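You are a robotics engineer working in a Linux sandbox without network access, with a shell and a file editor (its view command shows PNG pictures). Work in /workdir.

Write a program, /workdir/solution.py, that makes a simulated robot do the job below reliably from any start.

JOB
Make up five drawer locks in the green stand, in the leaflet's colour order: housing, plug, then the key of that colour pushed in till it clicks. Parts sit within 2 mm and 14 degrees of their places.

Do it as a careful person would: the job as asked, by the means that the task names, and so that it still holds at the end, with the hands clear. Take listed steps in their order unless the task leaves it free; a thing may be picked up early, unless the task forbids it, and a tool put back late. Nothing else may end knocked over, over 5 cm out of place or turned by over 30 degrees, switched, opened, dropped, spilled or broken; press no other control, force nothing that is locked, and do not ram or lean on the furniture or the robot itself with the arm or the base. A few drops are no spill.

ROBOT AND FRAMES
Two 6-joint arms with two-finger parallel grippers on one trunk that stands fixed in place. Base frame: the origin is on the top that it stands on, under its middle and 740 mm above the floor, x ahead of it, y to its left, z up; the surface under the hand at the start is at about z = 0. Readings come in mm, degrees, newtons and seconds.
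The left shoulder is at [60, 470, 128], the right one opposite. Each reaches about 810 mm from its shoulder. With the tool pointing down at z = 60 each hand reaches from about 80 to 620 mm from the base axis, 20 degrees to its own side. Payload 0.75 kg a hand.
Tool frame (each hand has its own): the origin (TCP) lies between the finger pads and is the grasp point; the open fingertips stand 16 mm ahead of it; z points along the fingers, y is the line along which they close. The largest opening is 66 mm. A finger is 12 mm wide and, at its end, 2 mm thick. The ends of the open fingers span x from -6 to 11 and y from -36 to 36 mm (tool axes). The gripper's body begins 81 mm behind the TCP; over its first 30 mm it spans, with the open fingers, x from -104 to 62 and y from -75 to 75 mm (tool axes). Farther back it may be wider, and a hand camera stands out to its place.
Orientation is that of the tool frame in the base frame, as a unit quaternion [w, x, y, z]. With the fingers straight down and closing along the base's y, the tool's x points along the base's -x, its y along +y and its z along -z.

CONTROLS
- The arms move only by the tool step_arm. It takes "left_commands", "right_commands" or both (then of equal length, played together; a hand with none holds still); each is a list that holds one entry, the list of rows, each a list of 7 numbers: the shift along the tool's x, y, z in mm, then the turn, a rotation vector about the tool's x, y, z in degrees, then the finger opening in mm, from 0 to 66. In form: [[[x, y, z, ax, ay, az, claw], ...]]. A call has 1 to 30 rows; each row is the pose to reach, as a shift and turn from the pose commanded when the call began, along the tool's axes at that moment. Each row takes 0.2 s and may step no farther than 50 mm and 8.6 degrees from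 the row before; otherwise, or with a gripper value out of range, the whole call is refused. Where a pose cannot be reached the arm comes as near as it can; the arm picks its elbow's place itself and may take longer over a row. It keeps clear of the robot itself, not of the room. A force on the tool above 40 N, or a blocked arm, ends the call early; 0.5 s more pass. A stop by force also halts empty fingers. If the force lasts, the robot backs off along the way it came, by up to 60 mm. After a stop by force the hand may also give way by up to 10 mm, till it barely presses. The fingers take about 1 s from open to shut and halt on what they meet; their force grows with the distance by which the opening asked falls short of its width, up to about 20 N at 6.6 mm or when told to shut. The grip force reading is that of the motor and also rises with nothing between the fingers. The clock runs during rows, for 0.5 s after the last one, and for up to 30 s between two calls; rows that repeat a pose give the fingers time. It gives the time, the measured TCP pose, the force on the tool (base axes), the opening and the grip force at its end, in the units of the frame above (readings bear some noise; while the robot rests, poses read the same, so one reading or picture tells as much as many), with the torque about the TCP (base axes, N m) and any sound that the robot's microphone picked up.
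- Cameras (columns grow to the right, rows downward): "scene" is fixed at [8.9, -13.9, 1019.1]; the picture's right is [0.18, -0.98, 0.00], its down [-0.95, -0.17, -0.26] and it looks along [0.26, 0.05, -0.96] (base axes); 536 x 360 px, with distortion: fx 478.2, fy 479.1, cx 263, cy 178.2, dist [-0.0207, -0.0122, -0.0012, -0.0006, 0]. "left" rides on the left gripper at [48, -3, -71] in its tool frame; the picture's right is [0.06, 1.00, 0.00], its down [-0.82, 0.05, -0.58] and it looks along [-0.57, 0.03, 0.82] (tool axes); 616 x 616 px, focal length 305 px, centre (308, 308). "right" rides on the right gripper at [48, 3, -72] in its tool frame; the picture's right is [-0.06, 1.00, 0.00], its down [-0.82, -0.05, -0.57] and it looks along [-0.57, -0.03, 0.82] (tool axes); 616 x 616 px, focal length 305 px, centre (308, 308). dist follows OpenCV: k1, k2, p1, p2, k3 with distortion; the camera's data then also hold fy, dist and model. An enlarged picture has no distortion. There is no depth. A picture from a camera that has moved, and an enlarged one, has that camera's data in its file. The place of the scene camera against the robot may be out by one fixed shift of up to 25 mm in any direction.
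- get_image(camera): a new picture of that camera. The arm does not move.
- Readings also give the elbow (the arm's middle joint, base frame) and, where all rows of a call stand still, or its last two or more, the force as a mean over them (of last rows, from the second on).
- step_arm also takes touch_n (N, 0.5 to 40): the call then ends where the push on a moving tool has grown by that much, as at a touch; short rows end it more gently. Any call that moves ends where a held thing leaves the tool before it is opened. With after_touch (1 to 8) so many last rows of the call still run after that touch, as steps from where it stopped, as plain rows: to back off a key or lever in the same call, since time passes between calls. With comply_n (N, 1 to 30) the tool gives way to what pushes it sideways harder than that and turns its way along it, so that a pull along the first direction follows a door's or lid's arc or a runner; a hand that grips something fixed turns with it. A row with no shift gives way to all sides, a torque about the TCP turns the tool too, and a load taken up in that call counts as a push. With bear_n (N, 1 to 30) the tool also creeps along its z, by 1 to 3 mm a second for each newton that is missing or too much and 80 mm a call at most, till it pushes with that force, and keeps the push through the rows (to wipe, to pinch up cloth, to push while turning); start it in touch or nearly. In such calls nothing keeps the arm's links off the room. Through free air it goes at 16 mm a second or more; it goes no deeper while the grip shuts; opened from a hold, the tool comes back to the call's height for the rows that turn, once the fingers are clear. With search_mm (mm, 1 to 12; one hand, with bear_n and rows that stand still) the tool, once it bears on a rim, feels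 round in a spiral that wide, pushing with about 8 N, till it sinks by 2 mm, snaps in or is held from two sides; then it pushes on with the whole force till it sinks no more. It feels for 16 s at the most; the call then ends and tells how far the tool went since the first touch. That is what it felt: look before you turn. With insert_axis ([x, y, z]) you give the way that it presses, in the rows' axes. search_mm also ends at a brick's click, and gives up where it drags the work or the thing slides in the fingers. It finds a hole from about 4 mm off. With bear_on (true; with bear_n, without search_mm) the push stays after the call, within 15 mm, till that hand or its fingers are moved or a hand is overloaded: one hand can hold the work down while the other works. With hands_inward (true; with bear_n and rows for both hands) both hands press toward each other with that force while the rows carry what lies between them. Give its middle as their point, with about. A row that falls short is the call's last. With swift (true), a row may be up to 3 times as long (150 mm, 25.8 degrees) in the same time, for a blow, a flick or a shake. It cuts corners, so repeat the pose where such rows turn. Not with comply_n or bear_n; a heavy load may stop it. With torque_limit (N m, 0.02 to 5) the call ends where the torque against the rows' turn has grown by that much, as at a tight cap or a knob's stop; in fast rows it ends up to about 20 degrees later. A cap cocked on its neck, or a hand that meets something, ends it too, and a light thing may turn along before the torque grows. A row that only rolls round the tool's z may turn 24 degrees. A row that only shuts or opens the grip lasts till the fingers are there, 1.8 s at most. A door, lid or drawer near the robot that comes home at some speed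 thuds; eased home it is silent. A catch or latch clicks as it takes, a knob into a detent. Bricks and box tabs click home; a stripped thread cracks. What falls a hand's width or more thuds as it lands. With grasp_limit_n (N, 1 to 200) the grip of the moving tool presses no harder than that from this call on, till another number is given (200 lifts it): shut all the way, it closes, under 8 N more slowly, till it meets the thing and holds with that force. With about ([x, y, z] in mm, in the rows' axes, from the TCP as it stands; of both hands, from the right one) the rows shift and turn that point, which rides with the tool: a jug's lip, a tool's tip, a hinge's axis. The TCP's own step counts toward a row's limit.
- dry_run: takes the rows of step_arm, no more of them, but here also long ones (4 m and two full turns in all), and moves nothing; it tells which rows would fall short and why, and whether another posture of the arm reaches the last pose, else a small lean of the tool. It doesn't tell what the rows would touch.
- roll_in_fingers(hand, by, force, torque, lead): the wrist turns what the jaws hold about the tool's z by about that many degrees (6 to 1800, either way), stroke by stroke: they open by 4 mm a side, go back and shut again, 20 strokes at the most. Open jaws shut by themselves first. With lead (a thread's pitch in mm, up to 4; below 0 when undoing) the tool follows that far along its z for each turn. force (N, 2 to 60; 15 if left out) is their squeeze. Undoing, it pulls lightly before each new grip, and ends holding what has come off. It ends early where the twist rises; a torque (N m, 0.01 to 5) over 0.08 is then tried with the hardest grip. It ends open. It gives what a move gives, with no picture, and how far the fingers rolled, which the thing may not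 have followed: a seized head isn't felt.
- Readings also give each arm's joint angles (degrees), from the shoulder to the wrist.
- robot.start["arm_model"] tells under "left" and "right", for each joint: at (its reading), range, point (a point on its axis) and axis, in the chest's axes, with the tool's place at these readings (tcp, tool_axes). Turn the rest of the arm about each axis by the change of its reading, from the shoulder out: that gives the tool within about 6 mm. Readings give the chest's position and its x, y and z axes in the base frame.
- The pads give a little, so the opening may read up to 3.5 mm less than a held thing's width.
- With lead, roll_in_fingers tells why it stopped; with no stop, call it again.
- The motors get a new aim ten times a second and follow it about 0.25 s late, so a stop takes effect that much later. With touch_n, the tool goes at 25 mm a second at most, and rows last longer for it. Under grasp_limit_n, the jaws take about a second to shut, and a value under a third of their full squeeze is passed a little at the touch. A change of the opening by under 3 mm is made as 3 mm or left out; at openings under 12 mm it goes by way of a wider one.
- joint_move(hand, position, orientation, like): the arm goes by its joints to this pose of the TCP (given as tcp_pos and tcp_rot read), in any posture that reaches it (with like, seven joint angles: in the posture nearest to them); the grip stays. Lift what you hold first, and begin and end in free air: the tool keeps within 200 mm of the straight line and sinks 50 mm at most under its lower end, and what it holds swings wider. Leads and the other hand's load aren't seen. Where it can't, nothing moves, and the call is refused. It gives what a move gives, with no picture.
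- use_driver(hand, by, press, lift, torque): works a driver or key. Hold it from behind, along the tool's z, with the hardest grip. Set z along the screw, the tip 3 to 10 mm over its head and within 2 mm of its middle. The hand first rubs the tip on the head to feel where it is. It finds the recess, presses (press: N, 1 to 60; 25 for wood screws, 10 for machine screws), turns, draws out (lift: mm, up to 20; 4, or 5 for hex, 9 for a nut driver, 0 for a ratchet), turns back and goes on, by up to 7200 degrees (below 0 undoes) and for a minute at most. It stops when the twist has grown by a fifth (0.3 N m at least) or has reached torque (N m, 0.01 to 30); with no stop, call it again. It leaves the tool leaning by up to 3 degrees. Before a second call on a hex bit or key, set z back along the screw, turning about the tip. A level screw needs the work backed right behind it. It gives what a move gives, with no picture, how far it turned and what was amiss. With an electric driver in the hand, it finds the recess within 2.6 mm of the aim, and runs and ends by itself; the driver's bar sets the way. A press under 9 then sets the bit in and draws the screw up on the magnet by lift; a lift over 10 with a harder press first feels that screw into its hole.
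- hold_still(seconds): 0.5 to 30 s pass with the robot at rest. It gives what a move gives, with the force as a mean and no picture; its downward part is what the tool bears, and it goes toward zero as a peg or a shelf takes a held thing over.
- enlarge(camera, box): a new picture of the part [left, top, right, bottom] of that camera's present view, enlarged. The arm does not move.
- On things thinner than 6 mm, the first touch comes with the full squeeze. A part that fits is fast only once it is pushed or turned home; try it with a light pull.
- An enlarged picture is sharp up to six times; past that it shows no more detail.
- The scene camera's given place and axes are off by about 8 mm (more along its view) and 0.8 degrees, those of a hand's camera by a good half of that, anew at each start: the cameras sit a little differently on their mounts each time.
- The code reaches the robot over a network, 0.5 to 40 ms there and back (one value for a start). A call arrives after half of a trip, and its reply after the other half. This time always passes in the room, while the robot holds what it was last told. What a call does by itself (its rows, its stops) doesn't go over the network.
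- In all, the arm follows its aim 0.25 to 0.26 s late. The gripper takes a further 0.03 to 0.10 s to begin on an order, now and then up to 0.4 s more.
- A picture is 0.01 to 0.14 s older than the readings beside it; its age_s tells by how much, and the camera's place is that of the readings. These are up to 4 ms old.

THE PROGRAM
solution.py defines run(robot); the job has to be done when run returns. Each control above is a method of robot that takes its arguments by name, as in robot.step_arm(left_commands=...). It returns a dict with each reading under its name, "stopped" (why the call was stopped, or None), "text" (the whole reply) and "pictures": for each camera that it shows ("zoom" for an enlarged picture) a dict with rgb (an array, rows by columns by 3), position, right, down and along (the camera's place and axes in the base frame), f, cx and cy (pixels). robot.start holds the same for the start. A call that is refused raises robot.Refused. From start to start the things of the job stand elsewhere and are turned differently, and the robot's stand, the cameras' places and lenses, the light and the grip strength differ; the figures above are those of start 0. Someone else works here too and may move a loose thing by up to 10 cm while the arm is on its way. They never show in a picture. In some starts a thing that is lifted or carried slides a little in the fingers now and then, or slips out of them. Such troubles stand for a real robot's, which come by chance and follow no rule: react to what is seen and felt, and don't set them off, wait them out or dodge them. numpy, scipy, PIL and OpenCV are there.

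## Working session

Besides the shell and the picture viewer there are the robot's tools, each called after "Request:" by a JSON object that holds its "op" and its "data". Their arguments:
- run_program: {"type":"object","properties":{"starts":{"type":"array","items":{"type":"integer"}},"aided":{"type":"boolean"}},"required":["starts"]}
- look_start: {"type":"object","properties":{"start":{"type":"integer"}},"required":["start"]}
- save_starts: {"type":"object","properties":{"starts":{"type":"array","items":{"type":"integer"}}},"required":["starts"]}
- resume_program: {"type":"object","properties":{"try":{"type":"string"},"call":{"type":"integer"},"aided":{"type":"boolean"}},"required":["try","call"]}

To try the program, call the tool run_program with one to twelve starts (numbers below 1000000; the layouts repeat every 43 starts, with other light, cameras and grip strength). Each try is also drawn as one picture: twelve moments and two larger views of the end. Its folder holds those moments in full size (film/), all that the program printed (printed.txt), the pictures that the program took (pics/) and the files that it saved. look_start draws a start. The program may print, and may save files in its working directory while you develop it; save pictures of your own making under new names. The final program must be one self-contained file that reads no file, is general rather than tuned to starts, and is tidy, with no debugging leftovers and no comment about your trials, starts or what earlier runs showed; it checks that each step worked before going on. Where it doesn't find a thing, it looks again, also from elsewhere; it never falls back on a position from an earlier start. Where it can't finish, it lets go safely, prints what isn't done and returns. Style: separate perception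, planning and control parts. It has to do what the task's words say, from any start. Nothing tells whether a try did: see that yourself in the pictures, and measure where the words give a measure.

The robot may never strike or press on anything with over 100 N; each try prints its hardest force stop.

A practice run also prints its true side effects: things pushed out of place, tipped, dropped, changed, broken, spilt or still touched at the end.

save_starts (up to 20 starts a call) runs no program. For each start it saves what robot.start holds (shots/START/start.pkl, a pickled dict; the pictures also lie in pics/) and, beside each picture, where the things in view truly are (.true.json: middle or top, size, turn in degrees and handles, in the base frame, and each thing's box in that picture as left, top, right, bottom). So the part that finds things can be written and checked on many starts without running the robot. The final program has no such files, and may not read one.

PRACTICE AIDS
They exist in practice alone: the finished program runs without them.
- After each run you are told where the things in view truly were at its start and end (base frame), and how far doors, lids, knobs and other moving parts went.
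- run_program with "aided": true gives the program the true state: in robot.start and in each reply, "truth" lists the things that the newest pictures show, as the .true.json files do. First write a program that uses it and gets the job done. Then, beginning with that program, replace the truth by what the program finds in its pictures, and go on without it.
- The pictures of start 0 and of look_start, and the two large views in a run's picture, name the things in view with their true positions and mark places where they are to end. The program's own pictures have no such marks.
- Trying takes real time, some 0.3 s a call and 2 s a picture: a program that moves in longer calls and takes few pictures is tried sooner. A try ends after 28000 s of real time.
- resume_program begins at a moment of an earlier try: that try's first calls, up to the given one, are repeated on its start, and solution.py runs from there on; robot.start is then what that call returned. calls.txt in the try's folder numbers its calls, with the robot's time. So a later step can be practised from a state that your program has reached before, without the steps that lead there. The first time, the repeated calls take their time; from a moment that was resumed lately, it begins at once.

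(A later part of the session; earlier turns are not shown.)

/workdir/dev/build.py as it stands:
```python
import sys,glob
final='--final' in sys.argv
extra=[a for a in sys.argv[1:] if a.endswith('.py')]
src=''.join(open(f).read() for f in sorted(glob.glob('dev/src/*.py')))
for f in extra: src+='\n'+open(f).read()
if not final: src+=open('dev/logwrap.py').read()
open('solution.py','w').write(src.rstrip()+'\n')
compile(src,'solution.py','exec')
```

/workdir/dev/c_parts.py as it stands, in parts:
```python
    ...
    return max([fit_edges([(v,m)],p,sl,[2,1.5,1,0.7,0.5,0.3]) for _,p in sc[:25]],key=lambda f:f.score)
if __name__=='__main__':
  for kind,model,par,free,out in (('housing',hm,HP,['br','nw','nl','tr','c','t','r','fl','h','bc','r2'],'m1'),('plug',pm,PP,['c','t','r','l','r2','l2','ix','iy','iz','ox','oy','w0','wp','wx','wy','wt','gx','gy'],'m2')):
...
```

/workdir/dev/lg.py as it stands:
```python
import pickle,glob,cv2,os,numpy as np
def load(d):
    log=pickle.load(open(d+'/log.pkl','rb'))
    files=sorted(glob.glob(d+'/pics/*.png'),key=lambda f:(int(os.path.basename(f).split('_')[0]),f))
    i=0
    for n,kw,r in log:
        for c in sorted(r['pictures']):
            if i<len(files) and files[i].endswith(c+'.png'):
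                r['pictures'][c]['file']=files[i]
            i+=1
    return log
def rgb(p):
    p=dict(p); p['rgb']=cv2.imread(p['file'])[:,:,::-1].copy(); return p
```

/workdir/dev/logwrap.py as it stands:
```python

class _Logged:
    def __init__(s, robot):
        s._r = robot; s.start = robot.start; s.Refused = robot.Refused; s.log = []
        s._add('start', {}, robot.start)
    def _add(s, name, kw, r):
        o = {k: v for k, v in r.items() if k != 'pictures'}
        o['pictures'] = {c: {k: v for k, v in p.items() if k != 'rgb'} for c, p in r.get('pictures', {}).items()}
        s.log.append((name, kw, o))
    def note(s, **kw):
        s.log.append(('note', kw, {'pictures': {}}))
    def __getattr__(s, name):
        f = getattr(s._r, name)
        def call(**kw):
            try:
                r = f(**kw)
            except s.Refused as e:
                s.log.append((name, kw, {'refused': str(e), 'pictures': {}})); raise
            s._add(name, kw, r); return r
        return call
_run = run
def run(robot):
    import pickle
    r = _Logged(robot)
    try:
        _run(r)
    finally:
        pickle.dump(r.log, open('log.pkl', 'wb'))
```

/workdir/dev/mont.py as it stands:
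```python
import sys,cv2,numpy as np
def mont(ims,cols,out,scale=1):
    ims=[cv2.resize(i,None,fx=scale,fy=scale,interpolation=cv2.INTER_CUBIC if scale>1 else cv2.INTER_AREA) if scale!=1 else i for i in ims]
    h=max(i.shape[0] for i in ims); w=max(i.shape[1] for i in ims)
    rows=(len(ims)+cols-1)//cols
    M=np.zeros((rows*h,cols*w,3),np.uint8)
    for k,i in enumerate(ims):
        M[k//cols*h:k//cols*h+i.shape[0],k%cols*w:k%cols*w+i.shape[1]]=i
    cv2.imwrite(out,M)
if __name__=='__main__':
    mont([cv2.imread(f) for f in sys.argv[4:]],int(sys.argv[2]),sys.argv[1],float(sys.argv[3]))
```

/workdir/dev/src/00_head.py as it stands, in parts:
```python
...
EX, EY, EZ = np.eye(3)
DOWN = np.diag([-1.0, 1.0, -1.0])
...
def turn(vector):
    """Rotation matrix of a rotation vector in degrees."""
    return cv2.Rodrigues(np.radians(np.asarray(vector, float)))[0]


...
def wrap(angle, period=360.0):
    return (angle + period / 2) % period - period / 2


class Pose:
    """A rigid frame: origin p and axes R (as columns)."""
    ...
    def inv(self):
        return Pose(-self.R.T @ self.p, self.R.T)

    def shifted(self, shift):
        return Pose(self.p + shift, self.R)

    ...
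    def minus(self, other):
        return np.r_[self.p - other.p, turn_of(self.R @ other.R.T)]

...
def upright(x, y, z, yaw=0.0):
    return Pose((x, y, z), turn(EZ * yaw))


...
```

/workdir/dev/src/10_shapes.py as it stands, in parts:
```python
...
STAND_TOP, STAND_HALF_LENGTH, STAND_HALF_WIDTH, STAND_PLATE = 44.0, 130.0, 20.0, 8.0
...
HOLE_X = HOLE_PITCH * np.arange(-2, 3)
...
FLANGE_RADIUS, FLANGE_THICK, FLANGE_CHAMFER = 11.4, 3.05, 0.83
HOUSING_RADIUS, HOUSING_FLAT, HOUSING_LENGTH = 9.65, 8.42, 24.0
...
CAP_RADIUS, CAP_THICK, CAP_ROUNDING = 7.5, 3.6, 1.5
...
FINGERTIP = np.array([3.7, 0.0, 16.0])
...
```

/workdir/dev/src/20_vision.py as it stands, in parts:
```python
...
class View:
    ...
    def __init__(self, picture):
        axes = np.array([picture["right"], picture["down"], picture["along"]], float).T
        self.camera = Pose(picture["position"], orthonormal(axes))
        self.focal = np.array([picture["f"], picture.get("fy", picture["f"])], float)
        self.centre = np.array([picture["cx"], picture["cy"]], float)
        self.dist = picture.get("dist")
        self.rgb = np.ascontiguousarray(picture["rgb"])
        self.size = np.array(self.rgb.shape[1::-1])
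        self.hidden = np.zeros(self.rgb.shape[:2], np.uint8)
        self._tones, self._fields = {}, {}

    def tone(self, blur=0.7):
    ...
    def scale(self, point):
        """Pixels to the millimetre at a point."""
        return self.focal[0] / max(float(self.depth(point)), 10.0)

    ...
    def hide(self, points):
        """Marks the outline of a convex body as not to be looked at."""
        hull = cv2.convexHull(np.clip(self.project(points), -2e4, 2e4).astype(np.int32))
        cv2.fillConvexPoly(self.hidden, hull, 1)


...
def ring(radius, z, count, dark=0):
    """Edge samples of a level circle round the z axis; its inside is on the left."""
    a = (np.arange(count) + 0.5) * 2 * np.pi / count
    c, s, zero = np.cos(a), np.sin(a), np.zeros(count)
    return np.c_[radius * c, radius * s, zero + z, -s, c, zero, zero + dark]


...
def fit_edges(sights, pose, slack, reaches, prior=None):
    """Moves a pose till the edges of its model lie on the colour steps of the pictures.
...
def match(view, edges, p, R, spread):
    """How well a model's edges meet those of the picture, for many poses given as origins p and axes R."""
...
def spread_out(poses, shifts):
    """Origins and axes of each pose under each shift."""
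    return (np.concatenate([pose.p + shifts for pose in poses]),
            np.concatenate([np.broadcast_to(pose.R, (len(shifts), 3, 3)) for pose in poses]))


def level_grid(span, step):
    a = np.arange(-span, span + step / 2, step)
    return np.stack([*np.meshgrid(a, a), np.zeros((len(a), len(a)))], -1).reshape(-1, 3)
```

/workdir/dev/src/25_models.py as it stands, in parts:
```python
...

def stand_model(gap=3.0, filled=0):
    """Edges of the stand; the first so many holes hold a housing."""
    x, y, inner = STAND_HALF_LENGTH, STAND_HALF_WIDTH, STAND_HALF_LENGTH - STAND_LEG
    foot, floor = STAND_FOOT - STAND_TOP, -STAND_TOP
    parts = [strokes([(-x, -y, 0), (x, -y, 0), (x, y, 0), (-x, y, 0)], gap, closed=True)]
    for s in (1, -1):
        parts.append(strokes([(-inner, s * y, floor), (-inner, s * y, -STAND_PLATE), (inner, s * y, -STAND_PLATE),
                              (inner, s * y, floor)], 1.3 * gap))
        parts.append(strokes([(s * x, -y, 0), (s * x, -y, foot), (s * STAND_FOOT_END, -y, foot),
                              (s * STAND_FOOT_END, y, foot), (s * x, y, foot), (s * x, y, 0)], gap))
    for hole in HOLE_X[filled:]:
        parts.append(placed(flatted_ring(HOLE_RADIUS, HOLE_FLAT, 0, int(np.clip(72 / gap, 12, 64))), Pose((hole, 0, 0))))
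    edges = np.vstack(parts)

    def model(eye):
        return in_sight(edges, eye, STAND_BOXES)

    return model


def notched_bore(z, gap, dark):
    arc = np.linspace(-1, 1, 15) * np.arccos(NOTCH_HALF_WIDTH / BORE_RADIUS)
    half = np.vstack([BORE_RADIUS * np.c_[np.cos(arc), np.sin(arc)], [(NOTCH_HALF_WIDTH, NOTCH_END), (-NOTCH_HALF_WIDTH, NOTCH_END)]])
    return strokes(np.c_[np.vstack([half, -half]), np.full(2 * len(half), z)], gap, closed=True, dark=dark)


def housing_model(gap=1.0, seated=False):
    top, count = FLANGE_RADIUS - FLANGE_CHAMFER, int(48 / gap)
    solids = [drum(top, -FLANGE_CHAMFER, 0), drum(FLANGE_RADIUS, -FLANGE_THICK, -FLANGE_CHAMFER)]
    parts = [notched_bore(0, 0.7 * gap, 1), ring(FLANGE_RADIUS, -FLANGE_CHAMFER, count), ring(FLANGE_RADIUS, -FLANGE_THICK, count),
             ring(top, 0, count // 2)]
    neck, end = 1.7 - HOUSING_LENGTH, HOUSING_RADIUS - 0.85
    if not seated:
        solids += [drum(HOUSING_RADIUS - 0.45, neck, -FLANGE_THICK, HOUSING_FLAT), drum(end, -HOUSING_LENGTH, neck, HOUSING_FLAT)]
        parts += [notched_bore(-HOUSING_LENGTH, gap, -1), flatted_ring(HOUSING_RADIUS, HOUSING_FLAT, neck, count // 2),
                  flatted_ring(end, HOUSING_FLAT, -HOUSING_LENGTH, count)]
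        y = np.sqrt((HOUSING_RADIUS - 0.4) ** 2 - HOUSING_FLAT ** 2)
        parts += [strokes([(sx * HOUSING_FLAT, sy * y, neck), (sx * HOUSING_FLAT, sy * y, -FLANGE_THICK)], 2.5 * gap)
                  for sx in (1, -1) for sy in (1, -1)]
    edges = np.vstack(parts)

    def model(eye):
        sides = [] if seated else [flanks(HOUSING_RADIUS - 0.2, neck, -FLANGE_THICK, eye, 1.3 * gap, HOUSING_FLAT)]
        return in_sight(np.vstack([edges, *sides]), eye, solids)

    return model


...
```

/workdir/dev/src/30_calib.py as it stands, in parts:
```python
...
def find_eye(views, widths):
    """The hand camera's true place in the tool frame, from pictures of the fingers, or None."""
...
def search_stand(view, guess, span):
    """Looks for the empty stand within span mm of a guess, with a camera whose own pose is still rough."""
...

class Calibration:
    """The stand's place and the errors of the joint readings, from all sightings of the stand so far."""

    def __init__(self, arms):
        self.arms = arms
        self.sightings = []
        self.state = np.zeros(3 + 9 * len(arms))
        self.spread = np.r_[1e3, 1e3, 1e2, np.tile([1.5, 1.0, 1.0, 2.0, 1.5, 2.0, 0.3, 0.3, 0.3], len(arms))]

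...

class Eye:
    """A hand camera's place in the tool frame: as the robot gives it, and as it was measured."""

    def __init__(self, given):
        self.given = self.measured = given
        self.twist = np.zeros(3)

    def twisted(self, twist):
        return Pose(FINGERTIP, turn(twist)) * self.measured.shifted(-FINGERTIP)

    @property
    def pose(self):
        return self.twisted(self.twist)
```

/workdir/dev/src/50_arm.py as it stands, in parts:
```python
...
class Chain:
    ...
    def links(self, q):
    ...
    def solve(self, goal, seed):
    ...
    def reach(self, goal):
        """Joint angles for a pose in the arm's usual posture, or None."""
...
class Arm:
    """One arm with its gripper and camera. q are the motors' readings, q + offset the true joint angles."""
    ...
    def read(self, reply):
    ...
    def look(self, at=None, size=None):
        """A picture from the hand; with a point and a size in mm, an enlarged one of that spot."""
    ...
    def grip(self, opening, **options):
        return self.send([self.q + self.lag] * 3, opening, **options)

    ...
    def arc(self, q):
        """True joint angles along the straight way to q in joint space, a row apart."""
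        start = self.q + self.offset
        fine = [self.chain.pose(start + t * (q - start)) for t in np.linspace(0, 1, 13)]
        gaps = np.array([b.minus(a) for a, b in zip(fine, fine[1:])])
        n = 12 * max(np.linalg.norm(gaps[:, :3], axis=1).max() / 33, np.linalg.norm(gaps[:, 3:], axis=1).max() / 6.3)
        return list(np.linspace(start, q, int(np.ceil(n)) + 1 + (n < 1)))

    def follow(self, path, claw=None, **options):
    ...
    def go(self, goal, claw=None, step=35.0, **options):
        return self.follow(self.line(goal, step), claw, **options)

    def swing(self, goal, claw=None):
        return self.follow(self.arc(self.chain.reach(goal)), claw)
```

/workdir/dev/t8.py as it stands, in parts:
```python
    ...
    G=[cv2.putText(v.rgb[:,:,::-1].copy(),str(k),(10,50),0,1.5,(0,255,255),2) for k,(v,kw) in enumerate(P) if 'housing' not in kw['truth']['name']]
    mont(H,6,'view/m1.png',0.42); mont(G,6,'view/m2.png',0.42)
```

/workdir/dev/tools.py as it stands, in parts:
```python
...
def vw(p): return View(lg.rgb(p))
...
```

```bash
cd /workdir && python3 - <<'E'
s=open('dev/src/30_calib.py').read()
a=s.index('class Calibration'); b=s.index('class Eye')
s=s[:a]+'''class Sighting:
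    """The stand as one picture shows it: its pose in the camera's frame, and the weight of that."""

    def __init__(self, arm, view, fit):
        self.arm, self.q, self.view = arm, arm.q.copy(), view
        self.take(fit)

    def take(self, fit):
        lever = np.eye(6)
        lever[:3, 3:] = np.radians(np.cross(np.eye(3), fit.pose.p - self.view.camera.p)).T
        noise = 9 * np.linalg.inv(fit.information) + lever @ np.diag([0.4] * 3 + [0.1] * 3) ** 2 @ lever.T
        self.seen, self.weight, self.score = self.view.camera.inv() * fit.pose, np.linalg.inv(noise), fit.score


class Calibration:
    """The stand's place and the errors of the joint readings, from all sightings of the stand so far."""

    def __init__(self, arms):
        self.arms = arms
        self.sightings = []
        self.state = np.zeros(3 + 9 * len(arms))
        self.spread = np.r_[1e3, 1e3, 1e2, np.tile([2.0, 1.5, 1.5, 2.5, 2.0, 2.5, 0.3, 0.3, 0.3], len(arms))]

    @property
    def stand(self):
        return upright(self.state[0], self.state[1], STAND_TOP, self.state[2])

    def add(self, arm, view, fit):
        if not self.sightings:
            self.state[:3] = *fit.pose.p[:2], fit.pose.yaw
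        self.sightings.append(Sighting(arm, view, fit))
        for doubt in (1e5, 1e3, 60, 60):
            self.improve(doubt)

    def revise(self):
        """Fits the pictures again, beginning at the stand's place as all of them together tell it."""
        for sighting in self.sightings:
            arm, view = sighting.arm, sighting.view
            view.camera = arm.chain.pose(sighting.q + arm.offset) * arm.eye.pose
            sighting.take(fit_edges([(view, stand_model())], self.stand, [3, 3, 3, 1, 1, 1], [3, 2, 1.5, 1, 0.7]))
            view.forget()
        for _ in range(3):
            self.improve(60)

    def improve(self, doubt):
        """One least-squares step; sightings whose squared error is well over doubt count for little."""
        lhs, rhs = np.diag(self.spread ** -2.0), -self.state / self.spread ** 2
        for sighting in self.sightings:
            arm, first = sighting.arm, 3 + 9 * self.arms.index(sighting.arm)
            tool, axes, points = arm.chain.links(sighting.q + self.state[first:first + 6])
            stand = tool * arm.eye.twisted(self.state[first + 6:first + 9]) * sighting.seen
            axes, points = np.vstack([axes, tool.R.T]), np.vstack([points, np.tile(tool(FINGERTIP), (3, 1))])
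            jac = np.zeros((6, len(self.state)))
            jac[[0, 1, 5], [0, 1, 2]] = -1
            jac[:, first:first + 9] = np.vstack([np.radians(np.cross(axes, stand.p - points)).T, axes.T])
            error = stand.minus(self.stand)
            trusted = sighting.weight / (1 + error @ sighting.weight @ error / doubt)
            lhs, rhs = lhs + jac.T @ trusted @ jac, rhs - jac.T @ trusted @ error
        self.state = self.state + np.linalg.solve(lhs, rhs)
        for k, arm in enumerate(self.arms):
            arm.offset, arm.eye.twist = np.split(self.state[3 + 9 * k:12 + 9 * k], [6])


'''+s[b:]
open('dev/src/30_calib.py','w').write(s)
s=open('dev/src/20_vision.py').read()
s=s.replace('''        self._tones, self._fields = {}, {}
''','''        self.forget()

    def forget(self):
        """Frees the filtered copies of the picture."""
        self._tones, self._fields = {}, {}
''',1)
open('dev/src/20_vision.py','w').write(s)
E
cat > dev/xc.py <<'E'
np.set_printoptions(suppress=True,precision=2,linewidth=150)
def tp(x,y,z,yaw=0,tx=0,ty=0): return Pose((x,y,z),turn([tx,ty,0])@turn(EZ*yaw)@DOWN)
def viewpoint(arm,target,distance,R,up=24):
    cam=arm.eye.pose; d=cam.R@[0,-np.sin(np.radians(up)),np.cos(np.radians(up))]
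    return Pose(np.array(target)-R@(cam.p+distance*d),R)
def park(A): A.swing(tp(270,A.sign*480,240),claw=66)
def calibrate(robot,sides=('left','right')):
    L=Arm(robot,'left'); R=Arm(robot,'right'); C=Calibration([L,R])
    park(R)
    for A in (L,R):
        if A.side not in sides: park(A); continue
        A.swing(viewpoint(A,C.stand.p if C.sightings else [240,0,44],280,tp(0,0,0,0,-25*A.sign,0).R))
        vs=[];ws=[]
        for w in (24,66):
            A.grip(w); v=A.look(A.pose([3,0,5]),60) if w<30 else A.look()
            v.camera=A.eye.given; v.hidden[:]=0; vs.append(v); ws.append(A.width)
        A.eye.measured=find_eye(vs,ws)
        v=A.look()
        f=search_stand(v,C.stand,70) if C.sightings else search_stand(v,upright(250,0,STAND_TOP,-90),130)
        robot.note(cal=(A.side,f.score,f.count,f.pose.p))
        C.add(A,v,f)
        for (along,dist,yaw,tx,ty) in [(-40,230,0,-15,0),(-80,190,60,-10,-10),(-90,180,-60,-15,10),(-60,150,0,-5,15),(-110,150,20,15,-10),(-20,170,-20,-30,-5),(-100,130,0,-10,0)]:
            t=C.stand([along*A.sign,0,0]); q=None
            for extra in (0,10,20,30):
                g=viewpoint(A,t,dist,tp(0,0,0,yaw*A.sign,(tx-extra)*A.sign,ty).R); q=A.chain.reach(g)
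                if q is not None and q[2]>25: break
            if q is None or g.p[2]<85: continue
            A.follow(A.arc(q)); v=A.look(); f=search_stand(v,C.stand,18); e=f.pose.minus(C.stand)
            if f.score>0.55: C.add(A,v,f)
            robot.note(cal=(A.side,f.score,f.count,e)); v.forget()
        C.revise()
        park(A)
    return L,R,C
def find_upright(v,coarse,fine,guess,span,period=180):
    starts=[]; sh=level_grid(span,1.2)
    for yaw in range(0,period,12):
        pose=upright(*guess,yaw); s=match(v,coarse(pose.inv()(v.camera.p)),*spread_out([pose],sh),1.2*v.scale(guess))
        starts.append((s.max(),pose.shifted(sh[s.argmax()])))
    starts.sort(key=lambda x:-x[0])
    return max([fit_edges([(v,fine)],p,[3,3,3,0.7,0.7,8],[1.5,1,0.7,0.5,0.3,0.3]) for _,p in starts[:4]],key=lambda f:f.score)
def rec(robot,A,v,**k): robot.note(cam=(v.camera.p,v.camera.R),tool=(A.pose.p,A.pose.R),width=A.width,side=A.side,**k)
def truths(robot):
    T={}
    for n,kw,r in robot.log:
        for t in r.get('truth',[]): T[t['name'],tuple(t['centre'])]=t
    return list(T.values())
def settle(A,goal,tol=0.4,tries=4,**o):
    for k in range(tries):
        e=goal.minus(A.pose)
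        if np.abs(e[:2]).max()<tol and abs(e[2])<3*tol: break
        A.go(goal,**o)
    return goal.minus(A.pose)
E
cat > dev/x4.py <<'E'
def grip_of(phi,tilt,depth):
    R=turn(EZ*phi)@DOWN@turn(EY*tilt)
    return Pose(np.array([0,0,-1.7])-R@np.array([3.7,0,16-depth]),R)
def pick(robot,A,c,mk,phi_world,opening,depth=6):
    g=viewpoint(A,c,125,tp(0,0,0,phi_world).R,15); A.swing(g.shifted(EZ*40),claw=opening); A.go(g)
    v=A.look(c,70); f=find_upright(v,mk(2.0),mk(),c,20); rec(robot,A,v,kind='find',pose=(f.pose.p,f.pose.R))
    print('found %.2f'%f.score,f.pose.p,'%.1f'%f.pose.yaw)
    part=upright(*f.pose.p,f.pose.yaw)
    phi=wrap(phi_world-part.yaw); G=grip_of(phi,0,depth)
    A.go((part*G).shifted(EZ*18)); 
    v=A.look(part.p,45); f=fit_edges([(v,mk())],part,[2,2,2,.7,.7,2],[2,1.5,1,.7,.5,.3,.3]); rec(robot,A,v,kind='near',pose=(f.pose.p,f.pose.R))
    print('near %.2f'%f.score,f.pose.minus(part)); part=upright(*f.pose.p,f.pose.yaw)
    A.go(part*G,step=6); print('down',(part*G).minus(A.pose),settle(A,part*G,0.8,2))
    r=A.grip(0); print('w',A.width,r[A.side+'_finger_force'],(part*G).minus(A.pose))
    A.go(A.pose.shifted(EZ*60)); 
    return G.inv()
def inhand(robot,A,mk,held):
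    p=A.pose*held; v=A.look(p([0,0,-8]),50); f=fit_edges([(v,mk())],p,[2,2,3,4,4,4],[2.5,2,1.5,1,.7,.5,.3,.3]); rec(robot,A,v,kind='hand',pose=(f.pose.p,f.pose.R))
    print('hand %.2f'%f.score,f.count,f.pose.minus(p)); return A.pose.inv()*f.pose
def run(robot):
    L,R,C=calibrate(robot,('left',)); print(C.state[:12]); A=L
    robot.get_image(camera='scene')
    T=[t for t in truths(robot) if 'housing' in t['name'] and t['tilt']<5 and t['centre'][1]>-10 and t['centre'][0]<400]
    for k,t in enumerate(T[:2]):
        c=np.array(t['centre'])+[0,0,12]
        seat=C.stand*Pose((HOLE_X[k],0,FLANGE_THICK))
        yaw=t['yaw']; d=wrap(seat.yaw-yaw,180)
        held=pick(robot,A,c,housing_model,-d/2-20,36)
        held=inhand(robot,A,housing_model,held)
        seat=min([seat,seat*upright(0,0,0,180)],key=lambda s:abs(wrap((s*held.inv()).yaw-160)))
        A.swing((seat*held.inv()).shifted(EZ*70)); A.go((seat*held.inv()).shifted(EZ*27))
        for it in range(2):
            v=A.look(seat.p,120); p=A.pose*held; v.hide(p(np.vstack([ring(12,0,16),ring(12,-3,16),ring(10.5,-24.5,16)])[:,:3]))
            f=fit_edges([(v,stand_model(1.5,k))],C.stand,[2,2,2,.3,.3,.5],[3,2,1.5,1,.7,.5]); rec(robot,A,v,kind='stand',pose=(f.pose.p,f.pose.R))
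            s2=f.pose*C.stand.inv()*seat; print('stand %.2f'%f.score,f.count,s2.minus(seat))
            held=inhand(robot,A,housing_model,held)
            goal=s2*held.inv(); print('settle',settle(A,goal.shifted(EZ*25)))
        for h in (22,19,16,12,8,5):
            r=A.go(goal.shifted(EZ*h),step=2); print(h,goal.minus(A.pose),A.force,r['stopped'],r.get('sound'))
        inhand(robot,A,housing_model,held)
        r=A.grip(34); print(r['text'][-200:])
        A.go(A.pose.shifted(EZ*30)); v=A.look(seat.p,120); rec(robot,A,v,kind='after'); v=A.look(seat.p,45); rec(robot,A,v,kind='after')
        A.go(A.pose.shifted(EZ*50))
    park(L)
E
python3 dev/build.py dev/xc.py dev/x4.py
```

```text
(no output)
```

Request:
{"op": "run_program", "data": {"starts": [1], "aided": true}}

```text
start 1: the program ran to its end; ended at 106 s after 92 calls; force stops 0; side effects: none; picture: runs/012_start1/film.png
truly, at the start (base frame, mm): drawer lock housing middle [166.0, 370.0, 12.0], turned -110.0 degrees; green-capped plug middle [257.0, 207.0, 17.0], turned 139.0 degrees; drawer lock housing middle [433.0, 393.0, 12.0], turned 178.0 degrees; blue-capped plug middle [406.0, 447.0, 17.0], turned 125.0 degrees; drawer lock housing middle [181.0, 200.0, 12.0], turned 69.0 degrees; white-capped plug middle [405.0, 36.0, 17.0], turned 73.0 degrees; drawer lock housing middle [214.0, 333.0, 12.0], turned -54.0 degrees; red-capped plug middle [219.0, 186.0, 17.0], turned 65.0 degrees; drawer lock housing middle [396.0, 352.0, 12.0], turned 45.0 degrees; yellow-capped plug middle [212.0, 145.0, 17.0], turned -169.0 degrees; green key middle [191.0, -245.0, 31.0], turned -125.0 degrees; blue key middle [129.0, -334.0, 31.0], turned -125.0 degrees; white key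 middle [170.0, -275.0, 31.0], turned -125.0 degrees; red key middle [211.0, -215.0, 31.0], turned -125.0 degrees; yellow key middle [150.0, -304.0, 31.0], turned -125.0 degrees; sealed carton middle [620.0, -446.0, 98.0], turned -91.0 degrees
truly, at the end (base frame, mm): drawer lock housing middle [265.0, 120.0, 35.0], turned -90.0 degrees; green-capped plug middle [257.0, 207.0, 17.0], turned 139.0 degrees; drawer lock housing middle [433.0, 393.0, 12.0], turned 178.0 degrees; blue-capped plug middle [406.0, 447.0, 17.0], turned 125.0 degrees; drawer lock housing middle [265.0, 70.0, 35.0], turned 90.0 degrees; white-capped plug middle [405.0, 36.0, 17.0], turned 73.0 degrees; drawer lock housing middle [214.0, 333.0, 12.0], turned -54.0 degrees; red-capped plug middle [219.0, 186.0, 17.0], turned 65.0 degrees; drawer lock housing middle [396.0, 352.0, 12.0], turned 45.0 degrees; yellow-capped plug middle [212.0, 145.0, 17.0], turned -169.0 degrees; green key middle [191.0, -245.0, 31.0], turned -125.0 degrees; blue key middle [129.0, -334.0, 31.0], turned -125.0 degrees; white key middle [170.0, -275.0, 31.0], turned -125.0 degrees; red key middle [211.0, -215.0, 31.0], turned -125.0 degrees; yellow key middle [150.0, -304.0, 31.0], turned -125.0 degrees; shell board middle [252.0, 312.0, 6.0], turned -100.0 degrees
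found 0.72 [159.03 368.7   24.37] 70.4
near 0.70 [-0.24  0.18 -0.52  0.11 -0.02  0.03]
down [-0.4   0.69 -0.62 -0.08 -0.01 -0.  ] [-0.4   0.69 -0.62 -0.08 -0.01 -0.  ]
w 21.2 32.5 [-0.19  0.58 -0.33 -0.12 -0.08  0.2 ]
hand 0.44 174 [-0.2  -0.15  0.61  0.09  0.7  -0.71]
stand 0.60 257 [ 0.26 -0.31  0.76  0.19 -0.31  0.01]
hand 0.70 171 [-0.09 -0.    0.2   0.29  0.09  1.16]
settle [ 0.36  0.3  -0.45 -0.01  0.17  0.23]
stand 0.60 245 [ 0.42 -0.21 -0.01  0.18 -0.31 -0.04]
hand 0.69 171 [ 0.   -0.    0.12 -0.02  0.   -0.02]
settle [-0.25 -1.08  1.23 -0.36 -0.07 -0.04]
22 [  0.34   0.82 -22.93   0.24  -0.07   0.41] [ 0.3 -1.6  2.9] None None
19 [  0.42  -0.12 -18.75  -0.24   0.03   0.27] [-0.4  0.3  1.7] None None
16 [  0.5    0.1  -16.24   0.27  -0.05  -0.24] [-0.3 -0.4  3. ] None None
12 [  0.19  -0.42 -11.97  -0.16  -0.07  -0.08] [-1.1  0.1  1.2] None None
8 [ 0.17  0.16 -8.67 -0.15 -0.08 -0.07] [-0.4  0.9  1.9] None None
5 [ 0.23  0.15 -5.14 -0.01  0.02  0.12] [-1.   0.9 10.5] None None
hand 0.64 175 [ 0.33 -0.17 -0.47  0.48 -0.92  0.14]
_elbow: [-24.8, -465.9, 421.9]
left joints allow a turn about the tool's z of: [220.0, -120.0]
chest position: [0.2, -0.0, 128.1]
chest axes: [[1.0, 0.0, 0.0001], [0.0, 1.0, 0.0], [-0.0001, 0.0, 1.0]]
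found 0.72 [173.07 199.03  23.86] 69.5
near 0.67 [ 0.   -0.08  0.47  0.39  0.9  -0.07]
down [-0.14  0.07 -1.32  0.07  0.1   0.04] [-0.14  0.07 -1.32  0.07  0.1   0.04]
w 21.2 33.2 [ 0.35 -0.34 -0.21  0.21  0.08  0.18]
hand 0.47 176 [ 0.53 -0.34 -0.06  0.23  1.1   0.44]
stand 0.62 187 [ 0.17 -0.16 -0.07  0.03  0.34  0.07]
hand 0.68 174 [-0.06 -0.02  0.08  0.17 -0.03  0.2 ]
settle [ 0.08 -1.1   0.08 -0.21  0.16 -0.03]
stand 0.65 180 [ 0.01 -0.6  -0.06  0.26  0.37  0.09]
hand 0.66 175 [ 0.02 -0.   -0.01 -0.05 -0.01 -0.02]
settle [-0.18  0.12  0.8   0.2   0.02  0.02]
22 [  0.1   -0.1  -21.89   0.25   0.09   0.1 ] [ 0.2 -0.9  2.4] None None
19 [ -0.11  -0.19 -20.31   0.14   0.09   0.21] [-1.2  2.   3.7] None None
16 [  0.08  -0.43 -13.64  -0.26   0.09   0.08] [0.  0.2 2.1] None None
12 [ -0.03  -0.13 -11.83  -0.24   0.09   0.08] [-0.7 -0.1  2.7] None None
8 [-0.03 -0.22 -8.22  0.13 -0.08  0.09] [ 0.9 -0.6  2.2] None None
5 [ 0.04 -0.23 -4.32  0.08  0.01  0.04] [0.6 0.4 7.3] None None
hand 0.64 173 [-0.1  -0.04 -0.34 -0.34 -0.7   0.14]
]
right_elbow: [-24.8, -465.9, 421.9]
left joints allow a turn about the tool's z of: [230.0, -120.0]
chest position: [0.2, -0.0, 128.1]
chest axes: [[1.0, 0.0, 0.0], [0.0, 1.0, 0.0], [0.0, 0.0, 1.0]]
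```

```bash
cd /workdir
cat > dev/t10.py <<'E'
from tools import *
def notes(d):
    log=lg.load(d); out=[]
    for i,(n,kw,r) in enumerate(log):
        if n=='note' and 'cam' in kw:
            j=i
            while not log[j][2]['pictures']: j-=1
            v=vw(list(log[j][2]['pictures'].values())[0]); v.camera=Pose(*kw['cam']); out.append((v,kw))
    return out
if __name__=='__main__':
    N=notes(sys.argv[1]); ims=[]
    idx=eval(sys.argv[2]) if len(sys.argv)>2 else range(len(N))
    for k in idx:
        v,kw=N[k]; im=np.clip(v.rgb[:,:,::-1]*1.4,0,255).astype(np.uint8)
        ims.append(cv2.putText(im,'%d %s'%(k,kw['kind']),(10,40),0,1.2,(0,255,255),2))
    mont(ims,int(sys.argv[3]) if len(sys.argv)>3 else 4,'view/m1.png',float(sys.argv[4]) if len(sys.argv)>4 else 0.55)
E
python3 dev/t10.py runs/012_start1 "[1,2,3,4,7,8,9,13]"; python3 - <<'E'
import sys; sys.path.insert(0,'/workdir/dev')
import lg
log=lg.load('/workdir/runs/012_start1')
for n,kw,r in log:
    if 'cal' in kw: print(kw['cal'])
print([r for n,kw,r in log if n=='step_arm'][-1].keys())
print([r for n,kw,r in log if n=='step_arm'][-1]['text'][:600])
E
```

```text
('left', 0.7142571272508639, 443, array([267.63097985,  14.88832577,  46.18333758]))
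('left', 0.7415528109890779, 458, array([ 1.56036211, -0.94319908,  0.6257857 ,  0.01275046, -0.75171783,
        0.0549265 ]))
('left', 0.6519670299381386, 241, array([ 0.73997117,  0.50443208, -7.13067197,  0.95744715, -8.21510146,
        0.3170742 ]))
('left', 0.8348762565770343, 373, array([ 3.62956173, -0.91543406,  0.39417051, -0.43908828, -0.12687738,
        0.40393716]))
('left', 0.710331601796596, 269, array([0.77739725, 0.42381671, 0.57180578, 0.17720025, 0.90119543,
       0.13835239]))
('left', 0.7057866214381348, 216, array([-0.58485332,  0.63630077, -1.0702439 ,  0.52103312,  0.11531634,
        0.3400672 ]))
('left', 0.7259853026396226, 416, array([ 0.48600749,  0.5834064 ,  0.03291185,  0.08232136, -0.01086209,
        0.10786087]))
('left', 0.7676211168147421, 282, array([ 0.29293503, -0.08055284,  0.62944562, -0.00193067, -0.82403312,
        0.00690316]))
dict_keys(['stopped', 'text', 'time_s', 'left_tcp_pos', 'left_tcp_rot', 'left_contact_force', 'left_moment', 'left_grip_width', 'left_finger_force', 'left_joint angles', 'left_elbow', 'right_tcp_pos', 'right_tcp_rot', 'right_contact_force', 'right_moment', 'right_grip_width', 'right_finger_force', 'right_joint angles', 'right_elbow', "left joints allow a turn about the tool's z of", 'chest position', 'chest axes', 'truth', 'pictures'])
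time_s: 105.6
left_tcp_pos: [272.6, 484.2, 237.0]
left_tcp_rot: [0.015, -0.007, 1.0, -0.003]
left_contact_force: [4.7, -0.2, 2.6]
left_moment: [0.07, -0.19, 0.03]
left_grip_width: 66.0
left_finger_force: 0.1
left_joint angles: [-4.2, -28.7, 0.0, 115.5, 0.4, 91.7, -3.4]
left_elbow: [-31.9, 462.9, 419.9]
right_tcp_pos: [274.5, -480.8, 239.2]
right_tcp_rot: [0.001, 0.002, 1.0, 0.001]
right_contact_force: [0.4, -0.1, 0.3]
right_moment: [0.02, 0.03, 0.0]
right_grip_width: 66.0
right_finger_force: 0.2
right_joint angles: [-3.0, -27.3, 0.0, 114.1, 0.1, 93.2, -2.8]
right_elbow: [-24.8, -465.9, 421.9]
```

View /workdir/view/m1.png

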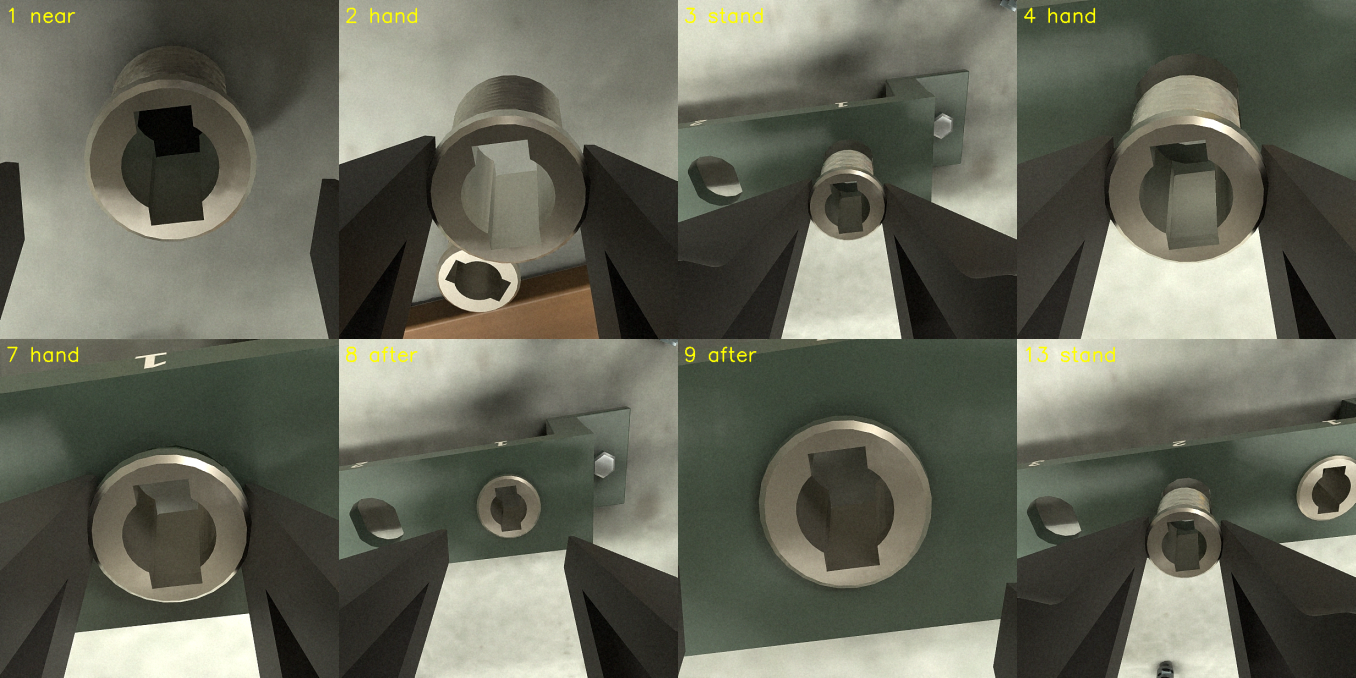

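```bash
cd /workdir && python3 - <<'E'
s=open('dev/src/25_models.py').read()
s=s.replace('''def stand_model(gap=3.0, filled=0):
    """Edges of the stand; the first so many holes hold a housing."""''','''def stand_model(gap=3.0, empty=range(5)):
    """Edges of the stand and of its empty holes."""''').replace('for hole in HOLE_X[filled:]:','for hole in HOLE_X[list(empty)]:')
s=s.replace('def housing_model(gap=1.0, seated=False):','def housing_model(gap=1.0, seated=False, dark=0):').replace('notched_bore(0, 0.7 * gap, 1)','notched_bore(0, 0.7 * gap, dark)').replace('notched_bore(-HOUSING_LENGTH, gap, -1)','notched_bore(-HOUSING_LENGTH, gap, -dark)')
open('dev/src/25_models.py','w').write(s)
s=open('dev/x4.py').read()
s=s[:s.index('def run(')].replace("v=A.look(c,70); f=find_upright(v,mk(2.0),mk(),c,20)","v=A.look(c,70); f=find_upright(v,mk(2.0),mk(),c,20,360)")
s+='''
def insert(robot,A,C,mk,held,seat,length,empty,opening):
    held=inhand(robot,A,mk,held)
    seat=min([seat,seat*upright(0,0,0,180)],key=lambda s:abs(wrap((s*held.inv()).yaw-180+20*A.sign)))
    A.swing((seat*held.inv()).shifted(EZ*(length+45))); A.go((seat*held.inv()).shifted(EZ*(length+5)))
    v=A.look(seat.p,120); p=A.pose*held; v.hide(p(np.vstack([ring(12,0,16),ring(12,-3,16),ring(10.5,-length-3,16)])[:,:3]))
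    f=fit_edges([(v,stand_model(1.5,empty))],C.stand,[2,2,2,.3,.3,.5],[3,2,1.5,1,.7,.5]); rec(robot,A,v,kind='stand',pose=(f.pose.p,f.pose.R))
    s2=f.pose*C.stand.inv()*seat; print('stand %.2f'%f.score,s2.minus(seat))
    held=inhand(robot,A,mk,held)
    goal=s2*held.inv(); settle(A,goal.shifted(EZ*(length+3)))
    for h in np.linspace(length,5,6):
        r=A.go(goal.shifted(EZ*h),step=2); 
        if mk is plug_model: print(goal.minus(A.pose)[:3],A.force,r['stopped'],r.get('sound'))
    inhand(robot,A,mk,held)
    r=A.grip(opening); print(r.get('sound'))
    A.go(A.pose.shifted(EZ*25)); v=A.look(seat.p,120); rec(robot,A,v,kind='after',stand=(C.stand.p,C.stand.R)); v=A.look(seat.p,45); rec(robot,A,v,kind='after',stand=(C.stand.p,C.stand.R))
    A.go(A.pose.shifted(EZ*50))
def setdown(robot,A,mk,held,place,opening):
    held=inhand(robot,A,mk,held); place=upright(*place,(A.pose*held).yaw); goal=place*held.inv()
    A.swing(goal.shifted(EZ*60)); A.go(goal.shifted(EZ*6))
    for h in (2,0,-2,-4):
        r=A.go(goal.shifted(EZ*h),step=2); print('set',goal.minus(A.pose)[:3],A.force)
    inhand(robot,A,mk,held)
    A.grip(opening); A.go(A.pose.shifted(EZ*20),step=5); v=A.look(place.p,60); rec(robot,A,v,kind='set'); A.go(A.pose.shifted(EZ*40))
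    return place
def prepare(robot):
    L,R,C=calibrate(robot); A=L
    robot.get_image(camera='scene'); TT=truths(robot)
    T=[t for t in TT if 'housing' in t['name'] and t['tilt']<5 and t['centre'][1]>-10 and t['centre'][0]<400]
    for k,t in zip((2,3),T):
        seat=C.stand*Pose((HOLE_X[k],0,FLANGE_THICK)); d=wrap(seat.yaw-t['yaw'],180)
        held=pick(robot,A,np.array(t['centre'])+[0,0,12],housing_model,-d/2-20,36)
        insert(robot,A,C,housing_model,held,seat,21,[0,1,4],34)
    for k,col in ((2,'white'),(3,'red')):
        t=[t for t in TT if col+'-capped' in t['name']][0]
        seat=C.stand*Pose((HOLE_X[k],0,FLANGE_THICK+CAP_THICK)); d=wrap(seat.yaw-t['yaw'],180)
        held=pick(robot,A,np.array(t['centre'])+[0,0,16],plug_model,-d/2-20,28)
        p=setdown(robot,A,plug_model,held,[170,60,33],28)
        d=wrap(seat.yaw-p.yaw,180)
        held=pick(robot,A,p.p,plug_model,-d/2-20,28)
        insert(robot,A,C,plug_model,held,seat,29.5,[0,1,4],26)
    park(L)
    return L,R,C,TT
def run(robot):
    L,R,C,TT=prepare(robot)
    for col,yaw,ty in (('red',0,0),('white',50,0),('green',-40,10),('yellow',20,20),('blue',-20,-15)):
        t=[t for t in TT if t['name']==col+' key'][0]; c=np.array(t['centre'])+[0,0,12]
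        g=viewpoint(R,c,130,tp(0,0,0,yaw,0,ty).R,10)
        if R.chain.reach(g) is None: continue
        R.swing(g); rec(robot,R,R.look(c,60),kind='key',truth=t); rec(robot,R,R.look(),kind='keys',truth=t)
    park(R)
'''
open('dev/x4.py','w').write(s)
E
python3 dev/build.py dev/xc.py dev/x4.py
```

```text
(no output)
```

Request:
{"op": "run_program", "data": {"starts": [1], "aided": true}}

```text
start 1: the program ran to its end; ended at 254 s after 216 calls; force stops 0; side effects: none; picture: runs/013_start1/film.png
truly, at the start (base frame, mm): drawer lock housing middle [166.0, 370.0, 12.0], turned -110.0 degrees; green-capped plug middle [257.0, 207.0, 17.0], turned 139.0 degrees; drawer lock housing middle [433.0, 393.0, 12.0], turned 178.0 degrees; blue-capped plug middle [406.0, 447.0, 17.0], turned 125.0 degrees; drawer lock housing middle [181.0, 200.0, 12.0], turned 69.0 degrees; white-capped plug middle [405.0, 36.0, 17.0], turned 73.0 degrees; drawer lock housing middle [214.0, 333.0, 12.0], turned -54.0 degrees; red-capped plug middle [219.0, 186.0, 17.0], turned 65.0 degrees; drawer lock housing middle [396.0, 352.0, 12.0], turned 45.0 degrees; yellow-capped plug middle [212.0, 145.0, 17.0], turned -169.0 degrees; green key middle [191.0, -245.0, 31.0], turned -125.0 degrees; blue key middle [129.0, -334.0, 31.0], turned -125.0 degrees; white key middle [170.0, -275.0, 31.0], turned -125.0 degrees; red key middle [211.0, -215.0, 31.0], turned -125.0 degrees; yellow key middle [150.0, -304.0, 31.0], turned -125.0 degrees; sealed carton middle [620.0, -446.0, 98.0], turned -91.0 degrees
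truly, at the end (base frame, mm): drawer lock housing middle [265.0, 20.0, 35.0], turned -89.0 degrees; green-capped plug middle [257.0, 207.0, 17.0], turned 139.0 degrees; drawer lock housing middle [433.0, 393.0, 12.0], turned 178.0 degrees; blue-capped plug middle [406.0, 447.0, 17.0], turned 125.0 degrees; drawer lock housing middle [265.0, -30.0, 35.0], turned 92.0 degrees; white-capped plug middle [265.0, 20.0, 34.0], turned 90.0 degrees; drawer lock housing middle [214.0, 333.0, 12.0], turned -54.0 degrees; red-capped plug middle [265.0, -30.0, 34.0], turned 90.0 degrees; drawer lock housing middle [396.0, 352.0, 12.0], turned 45.0 degrees; yellow-capped plug middle [212.0, 145.0, 17.0], turned -169.0 degrees; green key middle [191.0, -245.0, 31.0], turned -125.0 degrees; blue key middle [129.0, -334.0, 31.0], turned -125.0 degrees; white key middle [170.0, -275.0, 31.0], turned -125.0 degrees; red key middle [211.0, -215.0, 31.0], turned -125.0 degrees; yellow key middle [150.0, -304.0, 31.0], turned -125.0 degrees; shell board middle [252.0, 312.0, 6.0], turned -100.0 degrees
176 [ 0.05 -0.02 -0.27  0.06  0.1   0.1 ]
hand 0.61 173 [-0.1  -0.03 -0.32  0.27 -1.01  0.01]
None
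found 0.73 [404.22  38.84  31.79] 74.1
near 0.72 [ 0.59 -0.26  0.18  0.03  0.15  0.04]
down [0.08 0.48 0.06 0.03 0.03 0.17] [0.08 0.48 0.06 0.03 0.03 0.17]
w 13.4 33.3 [ 1.08 -0.5   3.24 -0.18 -0.08  0.19]
hand 0.45 150 [-0.78 -0.26  1.81 -2.   -5.95  0.33]
set [-0.21 -0.08 -2.15] [-1.2 -1.6  3. ]
set [-0.32  0.21 -0.24] [ 0.7 -1.1  2.4]
set [-0.08 -0.95  2.41] [-1.2  4.   4.9]
set [-1.11  0.1   2.43] [-1.9  6.7  5.7]
hand 0.41 153 [-0.19 -0.3   0.3   2.45  2.11  0.68]
found 0.70 [167.84  61.5   31.29] 73.8
near 0.68 [ 0.06  0.07 -0.1   0.34  0.07 -0.1 ]
down [ 1.58  0.76  0.42  0.02 -0.34 -0.06] [ 0.45  0.12 -0.33  0.18  0.18  0.27]
w 13.4 33.4 [ 0.06 -0.57 -0.34  0.06  0.21 -0.07]
hand 0.68 161 [ 0.72 -0.22 -0.   -0.18  0.59  0.03]
stand 0.61 [-0.11 -0.19  0.09  0.2   0.33  0.08]
hand 0.65 161 [ 0.01  0.23 -0.72  0.17  0.04  0.1 ]
[  0.38   0.65 -29.52] [ 0.1 -2.   1.7] None None
[  0.28  -0.57 -24.7 ] [ 0.7 -1.9  1.5] None None
[ -0.43  -0.95 -17.66] [-1.4  4.6  0.6] None None
[ -1.05   0.51 -15.3 ] [ 0.9 -1.3  1.8] None None
[ -0.37   0.22 -11.82] [ 1.7 -1.6  2.3] None None
[-0.09  0.29 -5.22] [ 2.  -1.4  2.2] None None
hand 0.53 157 [-0.03  0.11  0.3   2.13 -1.3  -0.31]
None
found 0.68 [217.3  186.19  30.49] 65.8
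near 0.65 [-0.08  0.22  0.88  0.42  0.16  0.36]
down [ 1.4  -0.51  0.8  -0.06 -0.1  -0.2 ] [-0.29  0.18  0.41  0.1  -0.03 -0.1 ]
w 13.4 33.1 [-0.49  0.37  0.32  0.13 -0.01 -0.11]
hand 0.67 157 [-0.53  0.2   1.23  0.67 -0.12 -0.  ]
set [-1.23  0.08 -2.26] [ 0.4 -0.6  2.8]
set [-1.14 -0.41 -0.06] [ 0.5 -0.7  2.6]
set [-0.27  0.07  1.23] [0.  6.1 1.8]
set [-1.07  1.2   1.52] [0.3 1.  9.8]
hand 0.60 159 [ 0.04 -0.38 -0.38  1.62  1.47 -0.4 ]
found 0.69 [170.81  58.68  29.45] 65.6
near 0.63 [-0.45  0.66  0.6   0.37  0.23  0.28]
down [ 0.13  0.5  -0.72  0.08 -0.24 -0.34] [ 0.13  0.5  -0.72  0.08 -0.24 -0.34]
w 13.4 32.7 [ 0.12  0.6  -0.52  0.11 -0.2  -0.33]
hand 0.67 158 [ 0.23 -0.44  0.91  1.14 -0.71 -0.56]
stand 0.70 [-0.18  0.48  0.13 -0.54  0.06 -0.07]
hand 0.65 158 [ 0.08 -0.   -0.12  0.04  0.05  0.01]
[ -0.95   0.21 -29.37] [ 1.4 -1.8  2.6] None None
[ -0.37   0.12 -25.09] [ 1.  -1.7  1.6] None None
[ -0.09   0.24 -19.69] [ 1.8 -0.8  2.8] None None
[ -0.38  -0.1  -15.19] [ 0.5 -1.3  3.1] None None
[-0.11  0.02 -8.47] [ 2.2 -2.   2.8] None None
[-0.12  0.23 -6.19] [-2.1  8.3 -0.1] None None
hand 0.58 151 [-0.08 -0.15 -0.22  2.17 -1.71 -0.05]
None
```

```bash
cd /workdir
python3 - <<'E'
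import sys; sys.path.insert(0,'/workdir/dev')
from t10 import *
N=notes('runs/013_start1'); print([(k,kw['kind']) for k,(v,kw) in enumerate(N) if kw['kind'] in('key','keys','after','set')])
ims=[np.clip(v.rgb[:,:,::-1]*1.3,0,255).astype(np.uint8) for v,kw in N if kw['kind']=='key']+[v.rgb[:,:,::-1] for v,kw in N if kw['kind']=='keys'][1:2]
mont(ims,3,'view/m1.png',0.8)
print([kw['truth'] for v,kw in N if kw['kind']=='key'][0])
E
```

```text
[(6, 'after'), (7, 'after'), (14, 'after'), (15, 'after'), (20, 'set'), (27, 'after'), (28, 'after'), (33, 'set'), (40, 'after'), (41, 'after'), (42, 'key'), (43, 'keys'), (44, 'key'), (45, 'keys'), (46, 'key'), (47, 'keys'), (48, 'key'), (49, 'keys'), (50, 'key'), (51, 'keys')]
{'name': 'red key', 'centre': [211.0, -215.0, 31.0], 'size': [6.0, 25.0, 56.0], 'yaw': -125.0, 'tilt': 0, 'foot_top_z': [3.0, 59.0]}
```

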